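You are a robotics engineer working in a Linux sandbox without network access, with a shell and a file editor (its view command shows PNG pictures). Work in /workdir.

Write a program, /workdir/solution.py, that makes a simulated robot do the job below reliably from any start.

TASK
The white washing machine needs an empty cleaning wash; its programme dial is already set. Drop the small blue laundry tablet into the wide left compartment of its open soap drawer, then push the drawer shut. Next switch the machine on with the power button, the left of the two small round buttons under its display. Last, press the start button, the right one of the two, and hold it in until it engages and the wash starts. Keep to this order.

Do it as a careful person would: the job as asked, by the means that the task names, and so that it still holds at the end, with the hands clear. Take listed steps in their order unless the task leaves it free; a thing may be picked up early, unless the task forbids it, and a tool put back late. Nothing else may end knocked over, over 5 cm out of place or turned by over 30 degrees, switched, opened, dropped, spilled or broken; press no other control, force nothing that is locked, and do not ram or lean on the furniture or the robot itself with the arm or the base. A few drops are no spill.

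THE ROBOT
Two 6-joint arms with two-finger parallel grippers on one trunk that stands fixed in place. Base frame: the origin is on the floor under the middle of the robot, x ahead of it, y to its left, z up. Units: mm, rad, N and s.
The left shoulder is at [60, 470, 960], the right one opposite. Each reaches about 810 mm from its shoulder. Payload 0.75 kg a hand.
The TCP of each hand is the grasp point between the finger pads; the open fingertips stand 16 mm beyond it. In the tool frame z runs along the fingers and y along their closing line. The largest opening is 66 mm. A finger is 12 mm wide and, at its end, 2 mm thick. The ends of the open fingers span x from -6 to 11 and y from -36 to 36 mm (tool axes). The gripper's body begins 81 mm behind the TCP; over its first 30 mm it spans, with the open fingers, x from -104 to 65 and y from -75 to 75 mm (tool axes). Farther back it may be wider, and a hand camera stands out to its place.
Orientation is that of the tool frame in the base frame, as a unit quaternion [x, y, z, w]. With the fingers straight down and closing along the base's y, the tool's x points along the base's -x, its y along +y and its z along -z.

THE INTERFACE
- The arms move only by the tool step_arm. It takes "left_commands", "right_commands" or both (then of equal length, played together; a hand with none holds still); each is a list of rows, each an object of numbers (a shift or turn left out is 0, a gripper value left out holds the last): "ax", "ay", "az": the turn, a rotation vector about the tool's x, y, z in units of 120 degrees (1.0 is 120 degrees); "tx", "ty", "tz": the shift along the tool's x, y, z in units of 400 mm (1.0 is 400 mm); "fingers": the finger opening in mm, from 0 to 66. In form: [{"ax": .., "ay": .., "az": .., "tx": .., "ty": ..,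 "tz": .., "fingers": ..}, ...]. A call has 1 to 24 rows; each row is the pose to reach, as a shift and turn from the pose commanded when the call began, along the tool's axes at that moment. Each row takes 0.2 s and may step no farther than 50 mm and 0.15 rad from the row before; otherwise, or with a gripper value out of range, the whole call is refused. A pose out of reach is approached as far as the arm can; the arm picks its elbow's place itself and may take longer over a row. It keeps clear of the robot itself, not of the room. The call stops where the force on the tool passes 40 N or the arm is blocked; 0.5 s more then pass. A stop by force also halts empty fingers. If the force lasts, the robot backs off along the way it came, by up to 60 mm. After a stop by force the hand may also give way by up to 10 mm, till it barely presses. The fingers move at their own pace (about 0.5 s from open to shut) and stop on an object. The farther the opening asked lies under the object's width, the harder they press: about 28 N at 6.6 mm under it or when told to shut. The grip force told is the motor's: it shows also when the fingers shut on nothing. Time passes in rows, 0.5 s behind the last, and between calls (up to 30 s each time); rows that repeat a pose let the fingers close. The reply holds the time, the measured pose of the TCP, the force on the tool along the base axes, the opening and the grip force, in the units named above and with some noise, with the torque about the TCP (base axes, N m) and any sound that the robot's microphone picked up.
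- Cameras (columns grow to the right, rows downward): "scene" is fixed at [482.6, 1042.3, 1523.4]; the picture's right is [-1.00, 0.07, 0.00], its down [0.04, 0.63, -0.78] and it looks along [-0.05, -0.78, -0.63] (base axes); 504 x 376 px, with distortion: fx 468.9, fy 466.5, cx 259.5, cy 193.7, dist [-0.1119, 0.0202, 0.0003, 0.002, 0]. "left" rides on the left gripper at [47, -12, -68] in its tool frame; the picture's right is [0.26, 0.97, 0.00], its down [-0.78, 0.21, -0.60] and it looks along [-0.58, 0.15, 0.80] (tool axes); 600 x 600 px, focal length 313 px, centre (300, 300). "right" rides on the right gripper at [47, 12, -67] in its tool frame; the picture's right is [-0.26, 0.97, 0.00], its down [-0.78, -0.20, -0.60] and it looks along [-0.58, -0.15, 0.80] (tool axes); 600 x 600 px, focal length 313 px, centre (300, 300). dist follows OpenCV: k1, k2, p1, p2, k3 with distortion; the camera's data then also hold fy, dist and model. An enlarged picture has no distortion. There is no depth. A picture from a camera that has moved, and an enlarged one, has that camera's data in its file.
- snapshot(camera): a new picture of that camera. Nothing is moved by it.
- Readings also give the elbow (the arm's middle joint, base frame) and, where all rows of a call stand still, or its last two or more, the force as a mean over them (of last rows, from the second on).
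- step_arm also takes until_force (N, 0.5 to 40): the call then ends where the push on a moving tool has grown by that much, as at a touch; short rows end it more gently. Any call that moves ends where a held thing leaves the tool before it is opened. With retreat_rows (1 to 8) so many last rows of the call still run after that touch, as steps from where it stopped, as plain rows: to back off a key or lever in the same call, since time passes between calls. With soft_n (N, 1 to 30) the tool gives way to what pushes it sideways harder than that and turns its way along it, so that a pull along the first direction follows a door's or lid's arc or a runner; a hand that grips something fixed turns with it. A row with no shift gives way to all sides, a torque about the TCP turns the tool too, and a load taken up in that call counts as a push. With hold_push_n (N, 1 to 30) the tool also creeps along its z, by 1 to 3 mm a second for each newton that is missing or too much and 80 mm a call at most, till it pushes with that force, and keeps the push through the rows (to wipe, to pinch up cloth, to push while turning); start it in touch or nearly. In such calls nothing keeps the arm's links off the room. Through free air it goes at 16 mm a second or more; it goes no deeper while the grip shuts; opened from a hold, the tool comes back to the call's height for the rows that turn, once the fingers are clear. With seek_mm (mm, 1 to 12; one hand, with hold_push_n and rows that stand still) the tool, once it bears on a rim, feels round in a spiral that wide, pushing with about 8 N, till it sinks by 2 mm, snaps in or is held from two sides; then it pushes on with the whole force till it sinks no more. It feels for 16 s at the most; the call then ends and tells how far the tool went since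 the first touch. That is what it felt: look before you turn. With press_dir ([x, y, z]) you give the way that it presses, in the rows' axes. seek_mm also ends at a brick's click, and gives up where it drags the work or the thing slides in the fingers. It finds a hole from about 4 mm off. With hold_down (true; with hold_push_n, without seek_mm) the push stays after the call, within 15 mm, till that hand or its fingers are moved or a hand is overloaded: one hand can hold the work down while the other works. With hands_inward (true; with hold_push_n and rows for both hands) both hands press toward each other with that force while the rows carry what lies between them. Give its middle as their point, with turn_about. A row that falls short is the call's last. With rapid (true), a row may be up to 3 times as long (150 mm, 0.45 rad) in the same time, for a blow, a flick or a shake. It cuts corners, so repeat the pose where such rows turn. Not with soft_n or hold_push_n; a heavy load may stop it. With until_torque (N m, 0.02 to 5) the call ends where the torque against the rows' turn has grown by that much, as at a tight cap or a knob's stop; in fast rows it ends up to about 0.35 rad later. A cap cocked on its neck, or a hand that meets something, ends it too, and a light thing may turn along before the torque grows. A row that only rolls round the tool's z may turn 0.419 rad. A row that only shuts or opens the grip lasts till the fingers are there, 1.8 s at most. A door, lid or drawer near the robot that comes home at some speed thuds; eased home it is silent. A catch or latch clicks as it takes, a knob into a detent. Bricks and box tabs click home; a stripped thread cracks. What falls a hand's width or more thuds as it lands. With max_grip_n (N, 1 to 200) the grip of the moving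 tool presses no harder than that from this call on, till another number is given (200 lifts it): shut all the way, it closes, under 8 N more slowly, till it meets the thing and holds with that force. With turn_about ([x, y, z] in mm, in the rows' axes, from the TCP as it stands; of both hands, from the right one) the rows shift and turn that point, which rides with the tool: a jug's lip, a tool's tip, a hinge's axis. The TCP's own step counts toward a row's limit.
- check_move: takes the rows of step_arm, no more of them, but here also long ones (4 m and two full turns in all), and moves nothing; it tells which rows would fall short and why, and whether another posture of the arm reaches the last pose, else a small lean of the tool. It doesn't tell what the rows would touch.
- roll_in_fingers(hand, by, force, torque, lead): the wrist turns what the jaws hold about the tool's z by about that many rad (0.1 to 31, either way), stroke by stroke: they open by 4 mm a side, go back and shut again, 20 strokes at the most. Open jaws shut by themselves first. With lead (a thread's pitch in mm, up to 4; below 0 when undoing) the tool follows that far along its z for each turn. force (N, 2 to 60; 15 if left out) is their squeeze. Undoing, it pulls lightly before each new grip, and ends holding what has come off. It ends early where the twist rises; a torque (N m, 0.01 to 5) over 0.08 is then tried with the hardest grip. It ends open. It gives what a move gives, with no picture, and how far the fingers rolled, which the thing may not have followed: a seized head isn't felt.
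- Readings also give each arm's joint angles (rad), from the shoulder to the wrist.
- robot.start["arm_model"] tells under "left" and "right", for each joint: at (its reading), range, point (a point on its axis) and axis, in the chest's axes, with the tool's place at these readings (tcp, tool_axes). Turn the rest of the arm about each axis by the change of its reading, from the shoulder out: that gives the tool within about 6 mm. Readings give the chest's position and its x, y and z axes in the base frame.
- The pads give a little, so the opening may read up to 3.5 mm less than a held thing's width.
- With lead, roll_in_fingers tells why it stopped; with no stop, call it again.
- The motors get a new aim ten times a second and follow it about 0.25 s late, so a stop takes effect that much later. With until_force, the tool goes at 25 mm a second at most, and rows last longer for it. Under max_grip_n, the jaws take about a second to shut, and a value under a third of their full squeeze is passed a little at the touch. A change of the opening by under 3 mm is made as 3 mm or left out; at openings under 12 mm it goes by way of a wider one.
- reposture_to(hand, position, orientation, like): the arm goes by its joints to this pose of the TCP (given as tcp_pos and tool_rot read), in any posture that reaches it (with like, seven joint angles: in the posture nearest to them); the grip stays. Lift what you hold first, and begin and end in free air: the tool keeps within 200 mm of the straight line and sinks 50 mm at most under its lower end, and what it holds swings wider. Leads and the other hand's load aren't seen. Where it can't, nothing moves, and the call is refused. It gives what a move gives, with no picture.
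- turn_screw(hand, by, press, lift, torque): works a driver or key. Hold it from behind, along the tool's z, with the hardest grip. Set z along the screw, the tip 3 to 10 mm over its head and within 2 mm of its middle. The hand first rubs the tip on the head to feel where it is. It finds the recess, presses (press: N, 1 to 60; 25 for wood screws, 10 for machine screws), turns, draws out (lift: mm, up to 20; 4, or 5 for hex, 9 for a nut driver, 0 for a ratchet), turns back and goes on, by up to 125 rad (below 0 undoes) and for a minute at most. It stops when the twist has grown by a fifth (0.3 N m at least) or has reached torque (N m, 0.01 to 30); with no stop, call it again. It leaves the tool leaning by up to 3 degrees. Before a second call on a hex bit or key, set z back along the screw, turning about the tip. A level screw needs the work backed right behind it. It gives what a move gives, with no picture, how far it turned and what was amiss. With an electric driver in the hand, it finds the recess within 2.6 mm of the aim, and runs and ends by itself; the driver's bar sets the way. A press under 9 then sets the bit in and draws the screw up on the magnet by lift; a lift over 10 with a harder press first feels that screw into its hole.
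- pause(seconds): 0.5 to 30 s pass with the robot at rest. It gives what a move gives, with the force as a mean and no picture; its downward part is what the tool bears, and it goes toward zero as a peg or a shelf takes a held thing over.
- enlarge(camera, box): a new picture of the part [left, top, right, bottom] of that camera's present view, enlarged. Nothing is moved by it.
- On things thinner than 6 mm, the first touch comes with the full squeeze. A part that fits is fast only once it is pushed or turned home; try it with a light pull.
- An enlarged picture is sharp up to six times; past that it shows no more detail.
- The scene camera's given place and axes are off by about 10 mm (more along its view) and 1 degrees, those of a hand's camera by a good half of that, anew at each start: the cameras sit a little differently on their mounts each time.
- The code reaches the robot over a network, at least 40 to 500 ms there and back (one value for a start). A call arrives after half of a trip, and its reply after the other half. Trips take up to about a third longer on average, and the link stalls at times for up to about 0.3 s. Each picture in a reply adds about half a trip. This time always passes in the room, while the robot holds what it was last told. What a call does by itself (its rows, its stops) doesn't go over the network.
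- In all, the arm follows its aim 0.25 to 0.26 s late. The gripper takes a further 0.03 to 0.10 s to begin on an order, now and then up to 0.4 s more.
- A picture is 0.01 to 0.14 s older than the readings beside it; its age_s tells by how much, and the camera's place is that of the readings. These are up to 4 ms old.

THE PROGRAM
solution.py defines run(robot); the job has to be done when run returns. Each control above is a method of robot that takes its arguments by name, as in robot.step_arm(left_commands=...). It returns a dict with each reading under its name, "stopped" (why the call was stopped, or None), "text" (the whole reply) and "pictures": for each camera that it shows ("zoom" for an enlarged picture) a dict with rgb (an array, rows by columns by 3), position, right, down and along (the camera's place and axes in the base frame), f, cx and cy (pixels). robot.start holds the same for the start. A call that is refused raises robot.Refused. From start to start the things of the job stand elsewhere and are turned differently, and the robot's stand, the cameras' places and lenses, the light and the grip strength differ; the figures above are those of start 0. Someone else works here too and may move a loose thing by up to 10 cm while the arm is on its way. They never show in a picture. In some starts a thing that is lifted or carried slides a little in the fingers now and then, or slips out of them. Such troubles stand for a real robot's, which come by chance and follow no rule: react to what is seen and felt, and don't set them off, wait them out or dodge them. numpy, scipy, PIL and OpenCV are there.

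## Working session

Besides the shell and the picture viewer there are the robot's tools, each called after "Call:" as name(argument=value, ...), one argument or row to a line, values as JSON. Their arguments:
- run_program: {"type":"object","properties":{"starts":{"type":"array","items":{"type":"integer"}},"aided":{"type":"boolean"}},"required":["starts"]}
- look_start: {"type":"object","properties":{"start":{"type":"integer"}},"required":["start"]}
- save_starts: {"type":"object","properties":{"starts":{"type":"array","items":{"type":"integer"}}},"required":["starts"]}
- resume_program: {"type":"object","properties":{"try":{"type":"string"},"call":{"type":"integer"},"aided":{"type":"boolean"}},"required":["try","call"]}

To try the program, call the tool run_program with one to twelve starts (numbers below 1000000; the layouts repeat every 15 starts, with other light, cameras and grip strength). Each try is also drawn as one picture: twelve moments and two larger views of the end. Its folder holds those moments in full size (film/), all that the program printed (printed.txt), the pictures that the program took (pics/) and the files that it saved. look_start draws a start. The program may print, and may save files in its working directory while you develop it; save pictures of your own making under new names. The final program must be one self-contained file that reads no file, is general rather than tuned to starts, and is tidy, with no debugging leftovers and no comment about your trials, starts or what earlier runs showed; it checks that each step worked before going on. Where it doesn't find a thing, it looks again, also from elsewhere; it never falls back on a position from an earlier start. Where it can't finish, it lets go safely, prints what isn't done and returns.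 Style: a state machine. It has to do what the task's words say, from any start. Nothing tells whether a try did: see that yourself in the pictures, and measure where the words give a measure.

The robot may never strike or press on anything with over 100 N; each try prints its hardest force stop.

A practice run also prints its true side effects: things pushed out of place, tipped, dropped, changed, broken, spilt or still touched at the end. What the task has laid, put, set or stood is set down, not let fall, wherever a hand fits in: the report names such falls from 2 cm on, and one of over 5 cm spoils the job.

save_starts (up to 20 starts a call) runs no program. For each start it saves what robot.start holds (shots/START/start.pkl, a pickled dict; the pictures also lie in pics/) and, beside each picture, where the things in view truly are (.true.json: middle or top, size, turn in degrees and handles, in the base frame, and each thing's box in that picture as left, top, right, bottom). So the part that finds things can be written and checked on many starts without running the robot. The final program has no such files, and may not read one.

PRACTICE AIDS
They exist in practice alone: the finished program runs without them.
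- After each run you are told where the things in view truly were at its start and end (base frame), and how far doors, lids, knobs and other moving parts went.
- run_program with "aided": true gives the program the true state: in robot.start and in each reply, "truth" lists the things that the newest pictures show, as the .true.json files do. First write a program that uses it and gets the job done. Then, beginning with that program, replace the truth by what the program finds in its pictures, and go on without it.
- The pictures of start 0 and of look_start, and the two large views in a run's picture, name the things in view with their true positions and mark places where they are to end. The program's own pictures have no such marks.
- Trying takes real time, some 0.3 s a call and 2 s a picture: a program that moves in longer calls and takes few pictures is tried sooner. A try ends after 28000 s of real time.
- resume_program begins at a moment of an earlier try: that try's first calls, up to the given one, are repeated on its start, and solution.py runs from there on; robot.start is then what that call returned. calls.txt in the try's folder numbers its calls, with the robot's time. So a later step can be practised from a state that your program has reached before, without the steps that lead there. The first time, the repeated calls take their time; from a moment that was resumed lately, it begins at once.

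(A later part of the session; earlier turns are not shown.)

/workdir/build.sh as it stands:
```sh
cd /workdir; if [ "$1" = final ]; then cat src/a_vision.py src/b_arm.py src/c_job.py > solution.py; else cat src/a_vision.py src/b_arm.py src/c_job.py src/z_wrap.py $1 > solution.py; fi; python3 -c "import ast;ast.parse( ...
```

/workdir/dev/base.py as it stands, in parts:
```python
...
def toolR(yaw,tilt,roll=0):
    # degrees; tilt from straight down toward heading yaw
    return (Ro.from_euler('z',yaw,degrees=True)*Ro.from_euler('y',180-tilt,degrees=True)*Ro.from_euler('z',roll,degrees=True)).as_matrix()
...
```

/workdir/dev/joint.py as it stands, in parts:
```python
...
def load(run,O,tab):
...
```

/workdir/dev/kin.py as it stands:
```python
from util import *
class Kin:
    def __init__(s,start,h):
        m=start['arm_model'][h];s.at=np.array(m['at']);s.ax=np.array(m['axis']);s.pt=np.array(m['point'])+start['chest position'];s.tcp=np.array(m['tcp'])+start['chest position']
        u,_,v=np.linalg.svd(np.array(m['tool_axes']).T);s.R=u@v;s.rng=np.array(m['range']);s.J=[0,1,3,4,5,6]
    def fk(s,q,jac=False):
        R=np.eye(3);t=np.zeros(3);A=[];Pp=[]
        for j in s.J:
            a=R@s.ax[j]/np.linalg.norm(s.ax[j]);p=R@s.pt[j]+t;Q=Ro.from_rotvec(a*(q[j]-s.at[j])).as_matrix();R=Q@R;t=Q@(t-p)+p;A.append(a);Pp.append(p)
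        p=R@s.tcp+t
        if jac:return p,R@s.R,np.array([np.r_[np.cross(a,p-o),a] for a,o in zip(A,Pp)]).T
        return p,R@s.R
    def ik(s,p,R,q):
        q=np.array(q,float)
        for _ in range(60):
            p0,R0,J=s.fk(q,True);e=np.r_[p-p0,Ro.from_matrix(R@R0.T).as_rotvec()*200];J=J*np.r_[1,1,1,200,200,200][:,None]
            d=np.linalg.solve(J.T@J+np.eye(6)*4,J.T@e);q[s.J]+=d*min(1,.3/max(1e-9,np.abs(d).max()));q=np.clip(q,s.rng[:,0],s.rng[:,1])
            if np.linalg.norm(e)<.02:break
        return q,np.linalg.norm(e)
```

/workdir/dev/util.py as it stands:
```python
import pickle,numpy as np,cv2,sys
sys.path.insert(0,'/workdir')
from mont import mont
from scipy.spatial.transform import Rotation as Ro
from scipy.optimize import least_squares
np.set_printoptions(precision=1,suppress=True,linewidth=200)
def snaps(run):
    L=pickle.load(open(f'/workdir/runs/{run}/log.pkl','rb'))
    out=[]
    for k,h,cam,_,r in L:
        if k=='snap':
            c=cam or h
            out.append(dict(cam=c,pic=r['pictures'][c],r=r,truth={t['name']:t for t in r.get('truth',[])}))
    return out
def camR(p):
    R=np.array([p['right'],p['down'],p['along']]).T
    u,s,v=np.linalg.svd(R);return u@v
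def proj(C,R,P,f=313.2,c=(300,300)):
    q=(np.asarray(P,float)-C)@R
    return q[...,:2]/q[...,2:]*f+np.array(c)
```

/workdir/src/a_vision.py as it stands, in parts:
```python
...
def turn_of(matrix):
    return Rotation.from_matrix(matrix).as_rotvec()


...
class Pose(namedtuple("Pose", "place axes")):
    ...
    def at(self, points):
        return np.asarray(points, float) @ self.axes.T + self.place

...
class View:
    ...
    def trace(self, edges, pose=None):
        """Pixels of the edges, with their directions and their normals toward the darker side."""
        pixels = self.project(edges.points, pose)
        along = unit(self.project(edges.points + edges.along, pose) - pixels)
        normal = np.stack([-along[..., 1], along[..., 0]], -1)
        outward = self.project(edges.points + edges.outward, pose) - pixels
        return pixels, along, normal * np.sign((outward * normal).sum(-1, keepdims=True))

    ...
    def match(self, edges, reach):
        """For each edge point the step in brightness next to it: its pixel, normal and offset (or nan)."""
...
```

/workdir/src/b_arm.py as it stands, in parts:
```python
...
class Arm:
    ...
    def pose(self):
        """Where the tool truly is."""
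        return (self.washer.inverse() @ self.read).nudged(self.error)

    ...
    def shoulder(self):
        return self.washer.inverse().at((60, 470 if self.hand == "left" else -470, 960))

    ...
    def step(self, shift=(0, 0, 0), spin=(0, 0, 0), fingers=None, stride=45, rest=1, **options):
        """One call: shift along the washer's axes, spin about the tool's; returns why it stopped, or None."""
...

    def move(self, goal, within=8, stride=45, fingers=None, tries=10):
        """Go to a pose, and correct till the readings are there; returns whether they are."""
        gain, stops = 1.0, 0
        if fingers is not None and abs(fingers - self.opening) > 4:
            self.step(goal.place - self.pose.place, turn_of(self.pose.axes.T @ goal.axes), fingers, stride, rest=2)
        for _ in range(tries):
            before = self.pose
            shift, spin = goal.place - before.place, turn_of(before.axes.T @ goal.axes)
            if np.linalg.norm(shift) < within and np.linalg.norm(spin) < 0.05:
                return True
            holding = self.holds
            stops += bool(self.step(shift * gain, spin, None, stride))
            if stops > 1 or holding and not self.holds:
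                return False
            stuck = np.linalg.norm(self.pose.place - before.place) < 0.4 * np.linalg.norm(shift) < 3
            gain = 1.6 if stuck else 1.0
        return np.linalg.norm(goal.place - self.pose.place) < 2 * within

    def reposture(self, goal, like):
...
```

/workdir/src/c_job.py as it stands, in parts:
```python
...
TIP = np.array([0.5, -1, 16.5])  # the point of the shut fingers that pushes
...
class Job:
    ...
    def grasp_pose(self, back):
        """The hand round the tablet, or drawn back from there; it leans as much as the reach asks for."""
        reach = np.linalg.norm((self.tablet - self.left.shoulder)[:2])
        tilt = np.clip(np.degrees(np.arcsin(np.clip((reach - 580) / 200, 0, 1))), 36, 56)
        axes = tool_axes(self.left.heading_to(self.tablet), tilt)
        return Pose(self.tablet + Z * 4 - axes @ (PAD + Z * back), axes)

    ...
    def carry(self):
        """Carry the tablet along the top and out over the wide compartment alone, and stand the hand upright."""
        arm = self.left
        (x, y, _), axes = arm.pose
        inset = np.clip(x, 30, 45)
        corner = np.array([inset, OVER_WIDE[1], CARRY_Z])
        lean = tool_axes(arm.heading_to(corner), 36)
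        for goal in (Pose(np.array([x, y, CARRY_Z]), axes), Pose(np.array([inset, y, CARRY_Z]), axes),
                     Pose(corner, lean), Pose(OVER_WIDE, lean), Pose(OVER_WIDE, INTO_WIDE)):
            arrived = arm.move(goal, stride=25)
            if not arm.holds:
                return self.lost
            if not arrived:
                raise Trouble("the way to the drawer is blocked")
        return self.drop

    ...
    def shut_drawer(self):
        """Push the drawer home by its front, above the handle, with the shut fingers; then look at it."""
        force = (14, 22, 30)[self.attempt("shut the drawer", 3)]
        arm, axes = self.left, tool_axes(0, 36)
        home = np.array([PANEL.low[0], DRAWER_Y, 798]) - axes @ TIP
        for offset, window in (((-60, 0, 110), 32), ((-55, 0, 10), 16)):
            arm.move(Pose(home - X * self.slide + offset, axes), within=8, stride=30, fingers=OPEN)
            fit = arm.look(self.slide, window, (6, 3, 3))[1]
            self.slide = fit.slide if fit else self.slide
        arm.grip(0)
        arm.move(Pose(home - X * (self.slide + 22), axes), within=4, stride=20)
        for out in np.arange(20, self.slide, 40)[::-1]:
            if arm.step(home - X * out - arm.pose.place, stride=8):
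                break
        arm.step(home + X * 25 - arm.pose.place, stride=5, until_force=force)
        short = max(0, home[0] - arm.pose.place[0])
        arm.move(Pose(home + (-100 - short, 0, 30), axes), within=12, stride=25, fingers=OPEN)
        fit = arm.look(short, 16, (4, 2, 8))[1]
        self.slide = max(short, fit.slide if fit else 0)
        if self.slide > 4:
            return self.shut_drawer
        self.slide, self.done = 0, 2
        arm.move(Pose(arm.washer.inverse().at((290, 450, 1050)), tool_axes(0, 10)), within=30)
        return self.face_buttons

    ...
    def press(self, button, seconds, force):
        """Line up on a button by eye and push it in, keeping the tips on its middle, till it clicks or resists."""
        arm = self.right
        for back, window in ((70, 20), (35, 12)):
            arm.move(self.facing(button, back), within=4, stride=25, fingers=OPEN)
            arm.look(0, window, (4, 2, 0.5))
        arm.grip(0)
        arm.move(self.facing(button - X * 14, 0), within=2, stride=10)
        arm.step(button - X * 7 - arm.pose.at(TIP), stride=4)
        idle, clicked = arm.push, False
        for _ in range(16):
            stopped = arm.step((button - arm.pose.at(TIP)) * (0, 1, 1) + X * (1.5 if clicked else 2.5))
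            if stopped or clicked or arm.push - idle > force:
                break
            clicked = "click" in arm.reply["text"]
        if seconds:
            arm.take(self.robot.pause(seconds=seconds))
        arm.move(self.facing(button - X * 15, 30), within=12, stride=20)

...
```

```bash
cd /workdir; head -48 runs/009_start3/trace.txt | cut -c1-150; echo ......; sed -n '/STATE shut_drawer/,$p' runs/009_start10/trace.txt | head -50 | cut -c1-170
```

```text
STATE find_washer
  #1 step r t=2.5 n=5 d=168.7 [ 283.  -349.6 1057.9] F [9.  6.1 6.6] op 66.0 0.1  
  fit (182, 0.89, 179.9) [-18.1  15.    2.8  -0.7  -0.4   0.9]
  fit (148, 0.7, 180.2) [ -5.8   8.8 -53.4  -2.6   1.6   2. ]
  fit (184, 0.9, 180.0) [22.6 23.   4.8 -0.5 -0.5 -3.1]
  fit (184, 0.9, 179.9) [-25.7   7.2   1.6  -0.7  -0.4   0.9]
  tablet [ 37.  27. 865.]
STATE look_over
  #3 step l t=5.9 n=3 d=82.9 [-188.7  187.  1032.4] F [ 15.1 -14.3   5.8] op 66.0 0.0  
  fit (372, 0.92, 181.4) [-28.6  37.5   1.8  -1.1   2.3  -2.7]
  tablet None
STATE pick
  #5 step l t=10.1 n=9 d=204.8 [ -58.2  105.9 1050.9] F [-17.   13.5  -5.6] op 66.0 0.0  
  #6 step l t=11.2 n=2 d=17.4 [ -52.9  101.5 1034.2] F [-15.9  15.   -4.4] op 66.0 0.1  
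  fit (218, 0.74, 181.4) [-0.  -0.9 -3.2  1.4 -0.8  0.7]
  tablet [ 35.  35. 865.]
  #8 step l t=13.6 n=4 d=82.9 [-18.   71.9 962.3] F [-20.6  17.5  -2.8] op 66.0 0.0  
  tablet [ 35.  35. 865.]
  #10 step l t=15.8 n=4 d=65.6 [ 18.9  49.8 909.9] F [-27.   23.1  -3.6] op 66.0 0.1  
  tablet [ 35.  37. 865.]
  #12 step l t=17.6 n=4 d=42.8 [ 27.5  43.6 889.8] F [-17.8  14.7   0. ] op 66.0 0.1  left hand out of reach, approached as far as the arm can: row 2 
  #13 step l t=18.6 n=3 d=19.7 [ 28.7  42.6 883.9] F [-10.7   7.8   1.5] op 66.0 0.0  left hand out of reach, approached as far as the arm can: row 1 
  #14 step l t=19.7 n=2 d=14.0 [ 29.   42.5 881.8] F [-11.3   9.3   1.6] op 66.0 0.1  left hand out of reach, approached as far as the arm can: row 1 
  #15 step l t=20.6 n=2 d=12.3 [ 30.   41.7 883.4] F [-0.5  0.9  3.8] op 66.0 0.1  left hand out of reach, approached as far as the arm can: row 1 (ro
  #16 step l t=21.6 n=2 d=12.7 [ 29.7  41.9 881. ] F [-1.6  2.   5. ] op 66.0 0.1  left hand out of reach, approached as far as the arm can: row 1 (ro
  #17 step l t=22.5 n=2 d=11.0 [ 30.4  41.3 880.5] F [-0.4 -0.4  3.5] op 66.0 0.2  left hand out of reach, approached as far as the arm can: row 1 (ro
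  #18 step l t=23.5 n=2 d=10.0 [ 30.4  41.5 879.9] F [-1.3  0.   5.1] op 66.0 0.0  left hand out of reach, approached as far as the arm can: row 1 (ro
  #19 step l t=24.4 n=2 d=9.7 [ 30.8  41.1 879.9] F [-1.1  0.   4. ] op 66.0 0.0  left hand out of reach, approached as far as the arm can: row 1 (row
  #20 step l t=25.3 n=2 d=9.3 [ 31.1  40.9 879.2] F [-0.7 -0.1  5. ] op 66.0 0.1  left hand out of reach, approached as far as the arm can: row 1 (row
  #21 step l t=26.3 n=2 d=8.6 [ 31.4  41.1 878.6] F [-0.2  0.3  4.9] op 66.0 0.1  left hand out of reach, approached as far as the arm can: row 1 (row
  #22 step l t=28.2 n=6 d=110.0 [-20.6  82.4 935.4] F [ 23.2 -20.5   0. ] op 66.0 0.0  
  #23 step l t=29.6 n=3 d=31.4 [-21.2  83.1 962.4] F [ 2.5 -1.6 -9.2] op 66.0 0.0  
STATE search
  #24 step l t=31.3 n=5 d=157.8 [-131.1  166.5 1046.2] F [10.7 -8.8 -0.9] op 66.0 0.1  
  fit (274, 0.81, 180.8) [ 0.4  1.6  1.3 -1.   0.6 -0.7]
  tablet [ 35.  35. 865.]
STATE pick
  #26 step l t=34.5 n=5 d=96.4 [ -59.7  112.2 1059.4] F [ 3.3 -1.2  7.9] op 66.0 0.0  
  #27 step l t=35.9 n=2 d=25.1 [ -55.   107.6 1035.6] F [ 1.3 -2.1  7.1] op 66.0 0.0  
  fit (225, 0.77, 181.4) [-0.1 -1.4 -1.2  1.  -0.6  0.6]
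  tablet [ 35.  35. 865.]
  #29 step l t=38.6 n=4 d=87.9 [-19.3  74.9 955.7] F [-20.6  17.3  -2.2] op 66.0 0.0  
  #30 step l t=39.8 n=2 d=7.5 [-15.6  73.2 961.6] F [-9.4  7.5  0.4] op 66.0 0.0  
  tablet [ 35.  35. 865.]
  #32 step l t=42.3 n=4 d=64.4 [ 16.6  50.2 911.1] F [-26.8  23.6  -3.7] op 66.0 0.2  
  tablet [ 35.  37. 865.]
  #34 step l t=44.4 n=4 d=44.6 [ 28.5  41.7 884.8] F [-10.4   9.8   1.7] op 66.0 0.0  left hand out of reach, approached as far as the arm can: row 3 
  #35 step l t=45.3 n=2 d=14.5 [ 29.7  40.7 884.5] F [-1.7  0.2  4. ] op 66.0 0.1  left hand out of reach, approached as far as the arm can: row 1 (ro
......
STATE shut_drawer
  #41 step l t=56.8 n=14 d=169.8 [-246.5  185.2  930.3] F [  6.4 -10.9  -2.5] op 66.0 0.1  
  #42 step l t=57.8 n=2 d=9.8 [-251.9  186.2  926.2] F [ 3.9 -8.5  2.2] op 66.0 0.1  
  fit (462, 0.87, 181.4) [-8.8  5.8  6.5 -1.6  4.5 -2.1]
  #44 step l t=60.6 n=5 d=105.9 [-244.6  185.6  827.3] F [ 1.4 -2.4  5.1] op 66.0 0.1  
  fit (356, 0.87, 177.9) [ 0.   1.1 -1.1  0.5  1.5  0.5]
  #46 step l t=63.1 n=3 d=0.0 [-246.2  188.4  821.5] F [-1.3  5.5  3.1] op 0.0 25.6  
  #47 step l t=64.3 n=3 d=37.9 [-214.1  185.8  811.4] F [-6.1  9.3  4.2] op 0.0 25.6  
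  #48 step l t=65.3 n=2 d=4.4 [-209.9  186.7  811.6] F [-6.9  8.5  4.8] op 0.0 26.1  
  #49 step l t=67.7 n=9 d=60.1 [-149.9  185.8  810.1] F [-10.3   8.3   5. ] op 0.0 25.7  
  #50 step l t=69.7 n=7 d=40.1 [-111.7  185.4  810.3] F [-12.4   9.6   2.6] op 0.0 25.6  
  #51 step l t=71.7 n=7 d=42.0 [-70.7 185.5 810.4] F [-14.8  11.5   3.7] op 0.0 25.5  
  #52 step l t=73.7 n=7 d=41.0 [-28.7 183.9 811.7] F [-16.2  12.    3.5] op 0.0 25.2  
  #53 step l t=75.2 n=10 d=43.9 [-18.3 183.6 811.1] F [ 2.4 -3.3  1.2] op 0.0 25.6 stopped in row 5 (left hand): the force on the tool changed by as much as was asked; th
  #54 step l t=77.2 n=7 d=104.6 [-115.7  188.   832.3] F [ 11.6 -10.4  -7.1] op 66.0 0.0  
  fit (254, 0.91, 2.7) [-1.1 -0.9  0.8 -0.9 -2.  -0.8]
STATE shut_drawer
  #56 step l t=79.3 n=5 d=93.7 [-82.1 185.  916.7] F [-0.9 -0.4 -7.3] op 66.0 0.0  
  fit (180, 0.78, 2.9) [ 2.8  0.6  0.2 -0.1 -1.6 -0.3]
  #58 step l t=81.5 n=5 d=98.1 [-63.7 183.6 846.7] F [-0.8 -0.8  4.4] op 66.0 0.1  
  #59 step l t=82.5 n=2 d=25.5 [-66.6 187.4 819.2] F [-10.3   9.2   3. ] op 66.0 0.0  
  fit (224, 0.89, 1.1) [ 1.7 -2.3  0.4  0.1  1.2  0.4]
  #61 step l t=84.8 n=3 d=0.0 [-65.6 186.3 818. ] F [-11.   11.2   3.1] op 0.0 24.2  
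  #62 step l t=85.9 n=3 d=33.3 [-35.9 184.  809.8] F [-13.8  10.    4.4] op 0.0 24.4  
  #63 step l t=87.0 n=2 d=4.1 [-32.4 185.8 810.4] F [-8.   4.4  3.9] op 0.0 24.7  
  #64 step l t=88.9 n=11 d=47.7 [-13.9 184.4 811.3] F [ 2.7 -2.5  2.3] op 0.0 24.9 stopped in row 7 (left hand): the force on the tool changed by as much as was asked; th
  #65 step l t=90.9 n=7 d=104.5 [-112.   188.6  833.8] F [ 11.  -10.4  -7.7] op 66.0 0.1  
  fit (244, 0.91, 2.5) [-3.3  1.1 -1.  -0.   0.1  0.1]
STATE shut_drawer
  #67 step l t=93.3 n=5 d=98.0 [-78.7 185.5 915.7] F [ 2.7 -4.2 -6.2] op 66.0 0.0  
  fit (175, 0.77, 2.4) [ 2.6  0.6  0.3 -0.1 -1.3 -0.4]
  #69 step l t=95.7 n=5 d=97.2 [-62.  179.8 845.7] F [ 1.1 -3.   5.6] op 66.0 0.0  
  #70 step l t=96.7 n=2 d=25.4 [-65.3 185.7 822.1] F [-0.2 -1.   3.9] op 66.0 0.0  
  fit (216, 0.86, 1.3) [ 0.7 -1.7  0.8  0.   1.2  0.2]
  #72 step l t=98.9 n=3 d=0.0 [-64.8 185.1 820.6] F [ 1.1 -1.3  4.3] op 0.0 24.3  
  #73 step l t=100.0 n=3 d=33.0 [-37.7 188.2 805.9] F [-13.2   9.4   4.8] op 0.0 25.9  
  #74 step l t=101.0 n=2 d=7.7 [-33.3 185.6 810.3] F [-12.2   8.7   4.5] op 0.0 25.0  
  #75 step l t=103.0 n=11 d=48.5 [-14.4 182.5 812.8] F [-1.8  0.8  0.3] op 0.0 0.1 stopped in row 7 (left hand): the force on the tool passed its limit at 45 N (the readi
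  #76 step l t=105.0 n=7 d=104.1 [-112.5  189.4  832.5] F [ 11.4 -10.   -7. ] op 66.0 0.0  
  fit (262, 0.98, 1.7) [-2.2  0.9 -1.   0.2  0.2  0. ]
STATE shut_drawer
STATE let_go
  #78 step l t=107.6 n=6 d=120.0 [-185.4  187.4  930.3] F [ 10.6 -11.3  -4.3] op 66.0 0.1  
```

```bash
cd /workdir; sed -n '/STATE shut_drawer/,$p' runs/009_start1/trace.txt | cut -c1-150 | grep -v "^  fit" | head -70
```

```text
STATE shut_drawer
  #35 step l t=63.5 n=14 d=173.1 [-248.1  186.9  931.8] F [ 12.4 -11.1  -4.2] op 65.7 0.0  
  #36 step l t=64.9 n=2 d=10.7 [-252.1  186.2  928.2] F [ 5.3 -6.7  2.1] op 65.7 0.1  
  #38 step l t=68.3 n=5 d=112.6 [-245.   182.9  828.3] F [-0.1 -1.3  4.7] op 65.7 0.1  
  #40 step l t=71.7 n=3 d=0.0 [-245.4  181.1  826.7] F [-2.3  1.9  4.6] op 0.0 25.8  
  #41 step l t=73.3 n=3 d=37.7 [-214.5  189.5  809.6] F [-10.7   6.7   5.8] op 0.0 26.1  
  #42 step l t=74.7 n=2 d=5.2 [-210.8  184.1  810.9] F [-9.6  9.8  4.6] op 0.0 25.5  
  #43 step l t=77.5 n=9 d=61.0 [-152.2  184.4  811.4] F [-12.4   7.2   6. ] op 0.0 25.3  
  #44 step l t=80.0 n=7 d=42.4 [-110.   184.2  811.8] F [-16.    9.1   4.6] op 0.0 25.9  
  #45 step l t=82.4 n=7 d=40.3 [-70.  184.6 811.4] F [-17.4   7.9   5.3] op 0.0 25.8  
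  #46 step l t=84.7 n=7 d=40.2 [-30.1 185.6 811. ] F [-18.8   8.9   3.4] op 0.0 25.8  
  #47 step l t=87.1 n=11 d=45.3 [ -9.7 185.  810.4] F [ 4.5 -3.4  1.1] op 0.0 25.3 stopped in row 7 (left hand): the force on the tool changed by as m
  #48 step l t=89.4 n=7 d=104.9 [-109.1  189.8  831.9] F [ 15.4 -10.2  -7.5] op 66.0 0.1  
  #50 step l t=93.8 n=11 d=415.6 [-361.7  448.3 1046.7] F [ 3.5 -2.1 -9.8] op 66.0 0.0  
STATE face_buttons
  #51 step r t=96.2 n=7 d=226.4 [-206.6 -251.2  953.8] F [-11.   -8.6  -1.6] op 66.0 0.0  
  #52 repo r t=99.4 n=1 d=0.0 [-137.3 -264.2  836.9] F [3.3 2.3 6. ] op 66.0 0.0  
STATE switch_on
  #54 step r t=102.8 n=3 d=54.1 [ -88.9 -245.   821.2] F [-8.6 -5.3  6.7] op 66.0 0.1  
  digits 0.0
STATE press [  -4. -155.  760.] 0 16
  #56 step r t=106.1 n=4 d=61.1 [ -73.9 -192.4  793.2] F [-10.7  -5.4   7. ] op 66.0 0.0  
  #58 step r t=109.2 n=3 d=34.4 [ -46.4 -175.9  780.5] F [-11.9  -6.4   6.5] op 66.0 0.0  
  #60 step r t=112.9 n=3 d=0.0 [ -46.  -176.2  780.9] F [-4.9 -5.2  7.3] op 0.0 25.5  
  #61 step r t=114.7 n=4 d=25.1 [ -32.  -161.9  766.3] F [-11.3  -7.5   7.3] op 0.0 25.8  
  #62 step r t=116.3 n=3 d=7.3 [ -25.8 -158.6  767.4] F [-12.4  -5.8   7. ] op 0.0 26.3  
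  #63 step r t=117.6 n=2 d=3.8 [ -22.8 -161.7  766.7] F [-12.3  -6.6   7.9] op 0.0 25.9  
  #64 step r t=119.0 n=2 d=2.5 [ -20.5 -161.1  766.5] F [-12.5  -5.7   8.4] op 0.0 25.6  
  #65 step r t=120.5 n=2 d=2.5 [ -18.4 -160.9  766.1] F [-13.9  -6.8   9.2] op 0.0 25.7  heard: click
  #66 step r t=121.9 n=2 d=1.7 [ -18.1 -160.9  766.1] F [-14.8  -6.7   7.3] op 0.0 25.6  
  #67 step r t=123.6 n=4 d=43.0 [ -57.  -180.5  756.1] F [ 12.6   6.2 -12.6] op 0.0 26.0  
  #68 step r t=125.2 n=3 d=22.6 [ -58.4 -174.1  777.4] F [ 11.9   7.  -11.8] op 0.0 26.2  
STATE switch_on
  #69 step r t=127.2 n=5 d=85.9 [ -86.9 -239.   825.1] F [ 10.5   6.1 -11.3] op 66.0 0.0  
  digits 0.248
STATE start_wash
STATE press [  -4. -260.  760.] 4 16
  #71 step r t=130.6 n=4 d=59.0 [ -74.4 -284.4  814.7] F [2.7 1.  5. ] op 66.0 0.0  
  #72 step r t=131.9 n=2 d=22.5 [ -80.1 -287.1  792.4] F [-1.9 -2.8  6.7] op 66.0 0.0  
  #74 step r t=135.1 n=3 d=33.1 [ -50.9 -275.8  777.6] F [-9.9 -5.   6.3] op 66.0 0.2  
  #76 step r t=138.5 n=3 d=0.0 [ -49.9 -275.5  778.7] F [-6.9 -4.1  5.6] op 0.0 25.2  
  #77 step r t=140.3 n=4 d=24.0 [ -32.1 -264.   767.8] F [-10.5  -4.    8.1] op 0.0 26.1  
  #78 step r t=141.8 n=3 d=6.7 [ -26.  -262.4  766.7] F [-11.4  -4.    8.1] op 0.0 25.8  
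  #79 step r t=143.2 n=2 d=3.1 [ -23.6 -264.3  767. ] F [-10.2  -2.8   7.8] op 0.0 25.8  
  #80 step r t=144.5 n=2 d=2.5 [ -21.3 -265.   767. ] F [-12.9  -3.5   7.9] op 0.0 25.5  
  #81 step r t=145.9 n=2 d=2.6 [ -19.1 -264.6  766.5] F [-14.   -5.4   8.1] op 0.0 25.4  heard: click
  #82 step r t=147.3 n=2 d=1.6 [ -18.1 -264.1  766.1] F [-15.9  -7.1  10.2] op 0.0 25.3  
  #83 paus r t=152.3 n=1 d=0.0 [ -17.8 -264.   765.9] F [-15.7  -6.6  10.1] op 0.0 25.4  
  #84 step r t=154.1 n=4 d=44.6 [ -61.2 -276.2  758.9] F [ 10.8   3.6 -12.6] op 0.0 25.9  
  #85 step r t=155.5 n=2 d=19.2 [ -60.  -274.   777.4] F [ 11.2   3.6 -12.4] op 0.0 25.2  
  #86 step r t=157.4 n=5 d=61.8 [ -85.8 -242.   825.6] F [  9.8   3.6 -12.6] op 65.4 0.0  
  digits 0.285
  differ 0.175
STATE finish
  #88 step r t=160.8 n=4 d=130.4 [-158.9 -240.9  938.1] F [11.9  6.3 -9.2] op 65.4 0.0  
```

```bash
cd /workdir/dev; cat > a10.py <<'E'
from kin import *
from base import toolR
np.set_printoptions(precision=2,suppress=True,linewidth=200)
st=pickle.load(open('/workdir/shots/0/start.pkl','rb'))
K=Kin(st,'left');K.rng=K.rng.copy();K.rng[1,1]=2
for z in (865,880):
 for tilt in (36,40,45,50,55,60,65,70):
  out=[]
  for lim1,lim3 in ((1.2217,.04),(1.16,.4)):
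    q=np.array([0,.7,0,1.4,0,.5,0]);best=None
    for d in range(600,820,2):
        q,e=K.ik(np.array([60+d,470,z],float),toolR(0,tilt),q)
        if e<.5 and q[1]<lim1 and q[3]>lim3:best=(d,q[[1,3,5]].copy())
        else:break
    out+=best
  print(z,tilt,*out)
E
python3 a10.py; grep -m2 "out of reach.*(ro" ../runs/009_start3/trace.txt | cut -c60-420; grep -n -A12 "STATE let_go" ../runs/009_start3/trace.txt | cut -c1-140
```

```text
865 36 718 [1.2  0.33 0.98] 716 [1.16 0.41 0.95]
865 40 730 [1.21 0.33 0.9 ] 726 [1.15 0.46 0.84]
865 45 742 [1.2  0.4  0.76] 738 [1.14 0.5  0.71]
865 50 754 [1.21 0.42 0.64] 750 [1.16 0.52 0.59]
865 55 764 [1.21 0.45 0.51] 758 [1.15 0.58 0.45]
865 60 772 [1.22 0.49 0.38] 764 [1.15 0.64 0.31]
865 65 776 [1.21 0.57 0.23] 770 [1.16 0.67 0.18]
865 70 780 [1.22 0.61 0.1 ] 772 [1.16 0.72 0.04]
880 36 716 [1.17 0.34 1.01] 714 [1.13 0.41 0.97]
880 40 728 [1.18 0.34 0.92] 726 [1.14 0.42 0.88]
880 45 742 [1.2  0.35 0.81] 738 [1.13 0.47 0.75]
880 50 754 [1.2  0.39 0.68] 750 [1.15 0.5  0.63]
880 55 764 [1.2  0.44 0.55] 760 [1.15 0.53 0.5 ]
880 60 772 [1.2  0.49 0.41] 768 [1.16 0.57 0.37]
880 65 780 [1.22 0.49 0.29] 772 [1.15 0.64 0.22]
880 70 784 [1.22 0.55 0.15] 776 [1.16 0.68 0.09]
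  14.7   0. ] op 66.0 0.1  left hand out of reach, approached as far as the arm can: row 2 (row 2: the arm is stretched; short by 6.0 mm and 0.0 rad)
   7.8   1.5] op 66.0 0.0  left hand out of reach, approached as far as the arm can: row 1 (row 1: joint 2 at its end (1 is at the shoulder); short by 4.0 mm and 0.0 rad)
223:STATE let_go
```

```bash
cd /workdir; for s in 1 2 10; do echo == $s; sed -n '/STATE look_over/,/STATE shut_drawer/p' runs/009_start$s/trace.txt | grep -E "STATE|fit|tablet" | tr '\n' ';' | tr -s ' ' ; echo; done; sed -n '/STATE carry/,/STATE shut_drawer/p' runs/009_start10/trace.txt | grep '#' | cut -c1-110
```

```text
== 1
STATE look_over; fit (354, 0.84, 180.6) [ 8.9 -22.8 -5.4 2.5 -1.8 -0.9]; tablet [ 32. 165. 865.];STATE pick; fit (144, 0.72, 180.6) [-2.1 -3.8 1.1 0.9 0.6 -0.6]; tablet [ 33. 164. 865.]; tablet [ 35. 165. 865.]; tablet [ 34. 166. 865.];STATE carry;STATE drop; fit (242, 0.79, 183.1) [-12.4 1.5 -2.8 0.1 -2.2 -0.1]; fit (204, 0.82, 180.2) [ 9. 1. 4.2 -0.2 1.6 -0.2];STATE check_drop; fit (334, 0.82, 181.5) [ 1. 0.3 -0.9 -0.2 0.6 0.6]; tablet [-85.5 242. 756. ];STATE shut_drawer;
== 2
STATE look_over; fit (362, 0.88, 180.8) [15.3 -2.2 -0.7 0.7 1.5 0.6]; tablet None;STATE pick; fit (197, 0.75, 180.8) [ 0.8 -0.1 -3.1 0.1 -0. 0. ]; tablet [ 35. 39. 865.]; tablet [ 34. 38. 865.]; tablet [ 36. 37. 865.];STATE carry;STATE drop; fit (252, 0.92, 181.9) [-8.6 -4.5 3.9 0.2 -0.9 0.2]; fit (218, 0.86, 179.3) [ 3.8 0.1 1.3 -0.1 0.6 -0.1];STATE check_drop; fit (325, 0.85, 181.8) [-1.9 0.7 -1.6 -0.2 0. 0.3]; tablet [-83.8 246. 756. ];STATE shut_drawer;
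== 10
STATE look_over; fit (420, 0.92, 181.1) [-27.3 -1.6 0.1 -5.7 -1.2 1.4]; tablet [ 21. 109. 865.];STATE pick; fit (260, 0.79, 181.1) [ 1. 2. 7. -0.2 -0.4 -0.3]; tablet [ 21. 108. 865.]; tablet [ 21. 108. 865.]; tablet [ 20. 109. 865.];STATE carry;STATE drop; fit (220, 0.91, 179.7) [-1.6 -7.3 -8.8 1.3 -1.3 0.7]; fit (192, 0.8, 179.4) [ 0.9 -0.4 2. 0.1 -0.2 0.5];STATE check_drop; fit (364, 0.95, 181.3) [-0.7 1.2 -1.5 -0.3 0.5 -0.2]; tablet [-85.3 247. 756. ];STATE shut_drawer;
  #20 step l t=27.7 n=3 d=27.9 [ 20.9 110.4 899.9] F [ 5.  -3.4 -7.8] op 30.1 33.2  
  #21 step l t=28.7 n=2 d=9.7 [ 29.  106.5 921.4] F [-16.5  10.9  -4.9] op 30.1 32.9  
  #22 step l t=29.7 n=2 d=18.6 [ 30.8 108.7 916.9] F [-4.6  3.   3.3] op 30.4 32.4  
  #23 step l t=30.7 n=2 d=13.9 [ 30.1 109.7 900.6] F [-14.9   9.2   0.2] op 30.4 33.5  
  #24 step l t=32.5 n=6 d=116.3 [ 29.4 226.1 880. ] F [ 21.4 -10.3  -3.2] op 30.1 33.2  
  #25 step l t=33.4 n=2 d=23.0 [ 31.4 228.1 903.4] F [19.9 -9.6 -2.2] op 30.1 33.3  
  #26 step l t=35.2 n=6 d=116.4 [-84.2 227.5 909. ] F [14.  -9.  -1.8] op 30.1 32.4  
  #27 step l t=38.0 n=11 d=6.2 [-85.2 226.  916.1] F [-18.1  13.5  -3.6] op 30.1 32.4  
  #28 step l t=39.0 n=2 d=13.1 [-84.6 225.3 902.9] F [-18.9  12.9  -3.1] op 30.1 33.2  
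  #30 step l t=40.8 n=4 d=43.8 [-83.6 221.6 852.5] F [ 3.  -3.2  4.9] op 30.1 32.6  
  #31 step l t=41.9 n=2 d=5.3 [-84.7 225.6 849.2] F [ 4.4 -3.5  4.6] op 30.1 33.1  
  #33 step l t=43.4 n=3 d=12.8 [-83.1 226.1 840.6] F [ 4.2 -2.   5.4] op 30.1 32.8  
  #34 step l t=44.4 n=2 d=3.2 [-84.8 227.6 836.1] F [ 5.2 -2.8  4.6] op 30.1 32.7  
  #35 step l t=46.4 n=7 d=64.1 [-84.2 225.1 773.7] F [ 3.9 -2.4  3.8] op 30.1 33.0  
  #36 step l t=47.8 n=3 d=0.0 [-84.8 224.9 773.3] F [-4.3  3.1  3.7] op 48.0 0.2  
  #37 step l t=50.0 n=8 d=129.7 [-89.7 226.9 879. ] F [-1.3  0.9 -8.2] op 48.0 0.1  
  #38 step l t=51.2 n=3 d=24.6 [-85.2 225.8 902.6] F [-0.8  1.8 -8.8] op 48.0 0.1  
  #39 step l t=52.4 n=3 d=5.4 [-84.  224.4 911.4] F [ 18.4 -11.5  -1.1] op 66.0 0.0  
```

```bash
cd /workdir/src; python3 - <<'E'
def sub(f,*pairs):
    s=open(f).read()
    for a,b in pairs:
        assert s.count(a)==1,(f,a,s.count(a))
        s=s.replace(a,b)
    open(f,'w').write(s)
sub('b_arm.py',
('''-470, 960))''','''-470, 960)) + self.error[:3]'''),
('''    def move(self, goal, within=8, stride=45, fingers=None, tries=10):
        """Go to a pose, and correct till the readings are there; returns whether they are."""
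        gain, stops = 1.0, 0
        if fingers is not None and abs(fingers - self.opening) > 4:
            self.step(goal.place - self.pose.place, turn_of(self.pose.axes.T @ goal.axes), fingers, stride, rest=2)
        for _ in range(tries):
            before = self.pose
            shift, spin = goal.place - before.place, turn_of(before.axes.T @ goal.axes)
            if np.linalg.norm(shift) < within and np.linalg.norm(spin) < 0.05:
                return True
            holding = self.holds
            stops += bool(self.step(shift * gain, spin, None, stride))
            if stops > 1 or holding and not self.holds:
                return False
            stuck = np.linalg.norm(self.pose.place - before.place) < 0.4 * np.linalg.norm(shift) < 3
            gain = 1.6 if stuck else 1.0
        return np.linalg.norm(goal.place - self.pose.place) < 2 * within
''','''    def way_to(self, goal, headroom=0):
        """The shift and spin to a pose; being up to headroom above it counts as being level with it."""
        shift = goal.place - self.pose.place
        shift[2] -= np.clip(shift[2], -headroom, 0)
        return shift, turn_of(self.pose.axes.T @ goal.axes)

    def move(self, goal, within=8, stride=45, fingers=None, headroom=0, tries=10):
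        """Go to a pose, and correct till the readings are there; returns whether they are."""
        gain, stops = 1.0, 0
        if fingers is not None and abs(fingers - self.opening) > 4:
            self.step(*self.way_to(goal, headroom), fingers, stride, rest=2)
        for _ in range(tries):
            shift, spin = self.way_to(goal, headroom)
            if np.linalg.norm(shift) < within and np.linalg.norm(spin) < 0.05:
                return True
            before, holding = self.pose.place, self.holds
            stops += bool(self.step(shift * gain, spin, None, stride))
            if stops > 1 or holding and not self.holds:
                return False
            sticks = np.linalg.norm(self.pose.place - before) < 0.4 * np.linalg.norm(shift) < 3
            gain = 1.6 if sticks else 1.0
        return np.linalg.norm(self.way_to(goal, headroom)[0]) < 2 * within
'''))
sub('c_job.py',
("0, 1))), 36, 56)","0, 1))), 36, 60)"),
("arrived = arm.move(goal, stride=25)","arrived = arm.move(goal, stride=25, headroom=20)"),
("force = (14, 22, 30)","force = (16, 24, 32)"),
('''        arm.step(home + X * 25 - arm.pose.place, stride=5, until_force=force)
        short = max(0, home[0] - arm.pose.place[0])
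''','''        arm.step(home + X * 35 - arm.pose.place, stride=5, until_force=force)
        short = max(0, home[0] - arm.pose.place[0] - 6)
'''),
("if self.slide > 4:","if self.slide > 4.5:"),
('''        idle, clicked = arm.push, False
        for _ in range(16):
            stopped = arm.step((button - arm.pose.at(TIP)) * (0, 1, 1) + X * (1.5 if clicked else 2.5))
            if stopped or clicked or arm.push - idle > force:
                break
            clicked = "click" in arm.reply["text"]
''','''        idle, since_click = arm.push, 0
        for _ in range(16):
            stopped = arm.step((button - arm.pose.at(TIP)) * (0, 1, 1) + X * 2)
            since_click += since_click > 0 or "click" in arm.reply["text"]
            if stopped or since_click > 2 or arm.push - idle > force:
                break
'''))
E
cp /dev/null /dev/null; cat > /workdir/dev/sub.py <<'E'
def sub(f,*pairs):
    f='/workdir/src/'+f;s=open(f).read()
    for a,b in pairs:
        assert s.count(a)==1,(f,a,s.count(a))
        s=s.replace(a,b)
    open(f,'w').write(s)
E
cat > /workdir/dev/sm.py <<'E'
import sys,glob,re
for d in sorted(glob.glob(f'/workdir/runs/{sys.argv[1]}*'),key=lambda p:int(p.split('start')[1])):
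    T=open(d+'/trace.txt').read().split('\n');out=[];pos=''
    for l in T:
        if l.startswith('STATE'):
            n=l.split()[1]
            if n not in('find_washer','face_buttons','switch_on','start_wash','finish'):out.append(n.upper()[:5])
        elif l.startswith('  tablet'):out.append(re.sub(r'\s+',',',l[9:].replace('.','').strip('[] ')).rsplit(',',1)[0] if '[' in l and '865' in l else re.sub(r'\s+',' ',l[9:]))
        elif l.startswith('  fit'):
            m=re.match(r'  fit \((\d+), ([\d.]+), ([-\d.]+)\)',l)
            if len(out)>1:
                if not m:out.append('NOFIT')
                elif float(m[2])<.72:out.append('f'+m[2])
                if m and out and 'SHUT_' in out and 'PRESS' not in out and 0<abs(float(m[3]))<50 and abs(float(m[3]))>.15:out.append('s'+m[3])
        elif l.startswith('  differ'):out.append('d'+l.split()[1])
        elif 'out of reach' in l:out.append('OOR')
        elif 'stopped' in l and 'as much as was asked' not in l:out.append('STOP('+l.split('):',1)[1][:40]+')')
        if 'heard' in l:out.append('<'+l.split('heard:')[1].strip()[:20]+'>')
    print(d.split('/')[-1],' '.join(out))
E
bash /workdir/build.sh
```

```text
901 solution.pycp: '/dev/null' and '/dev/null' are the same file
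```

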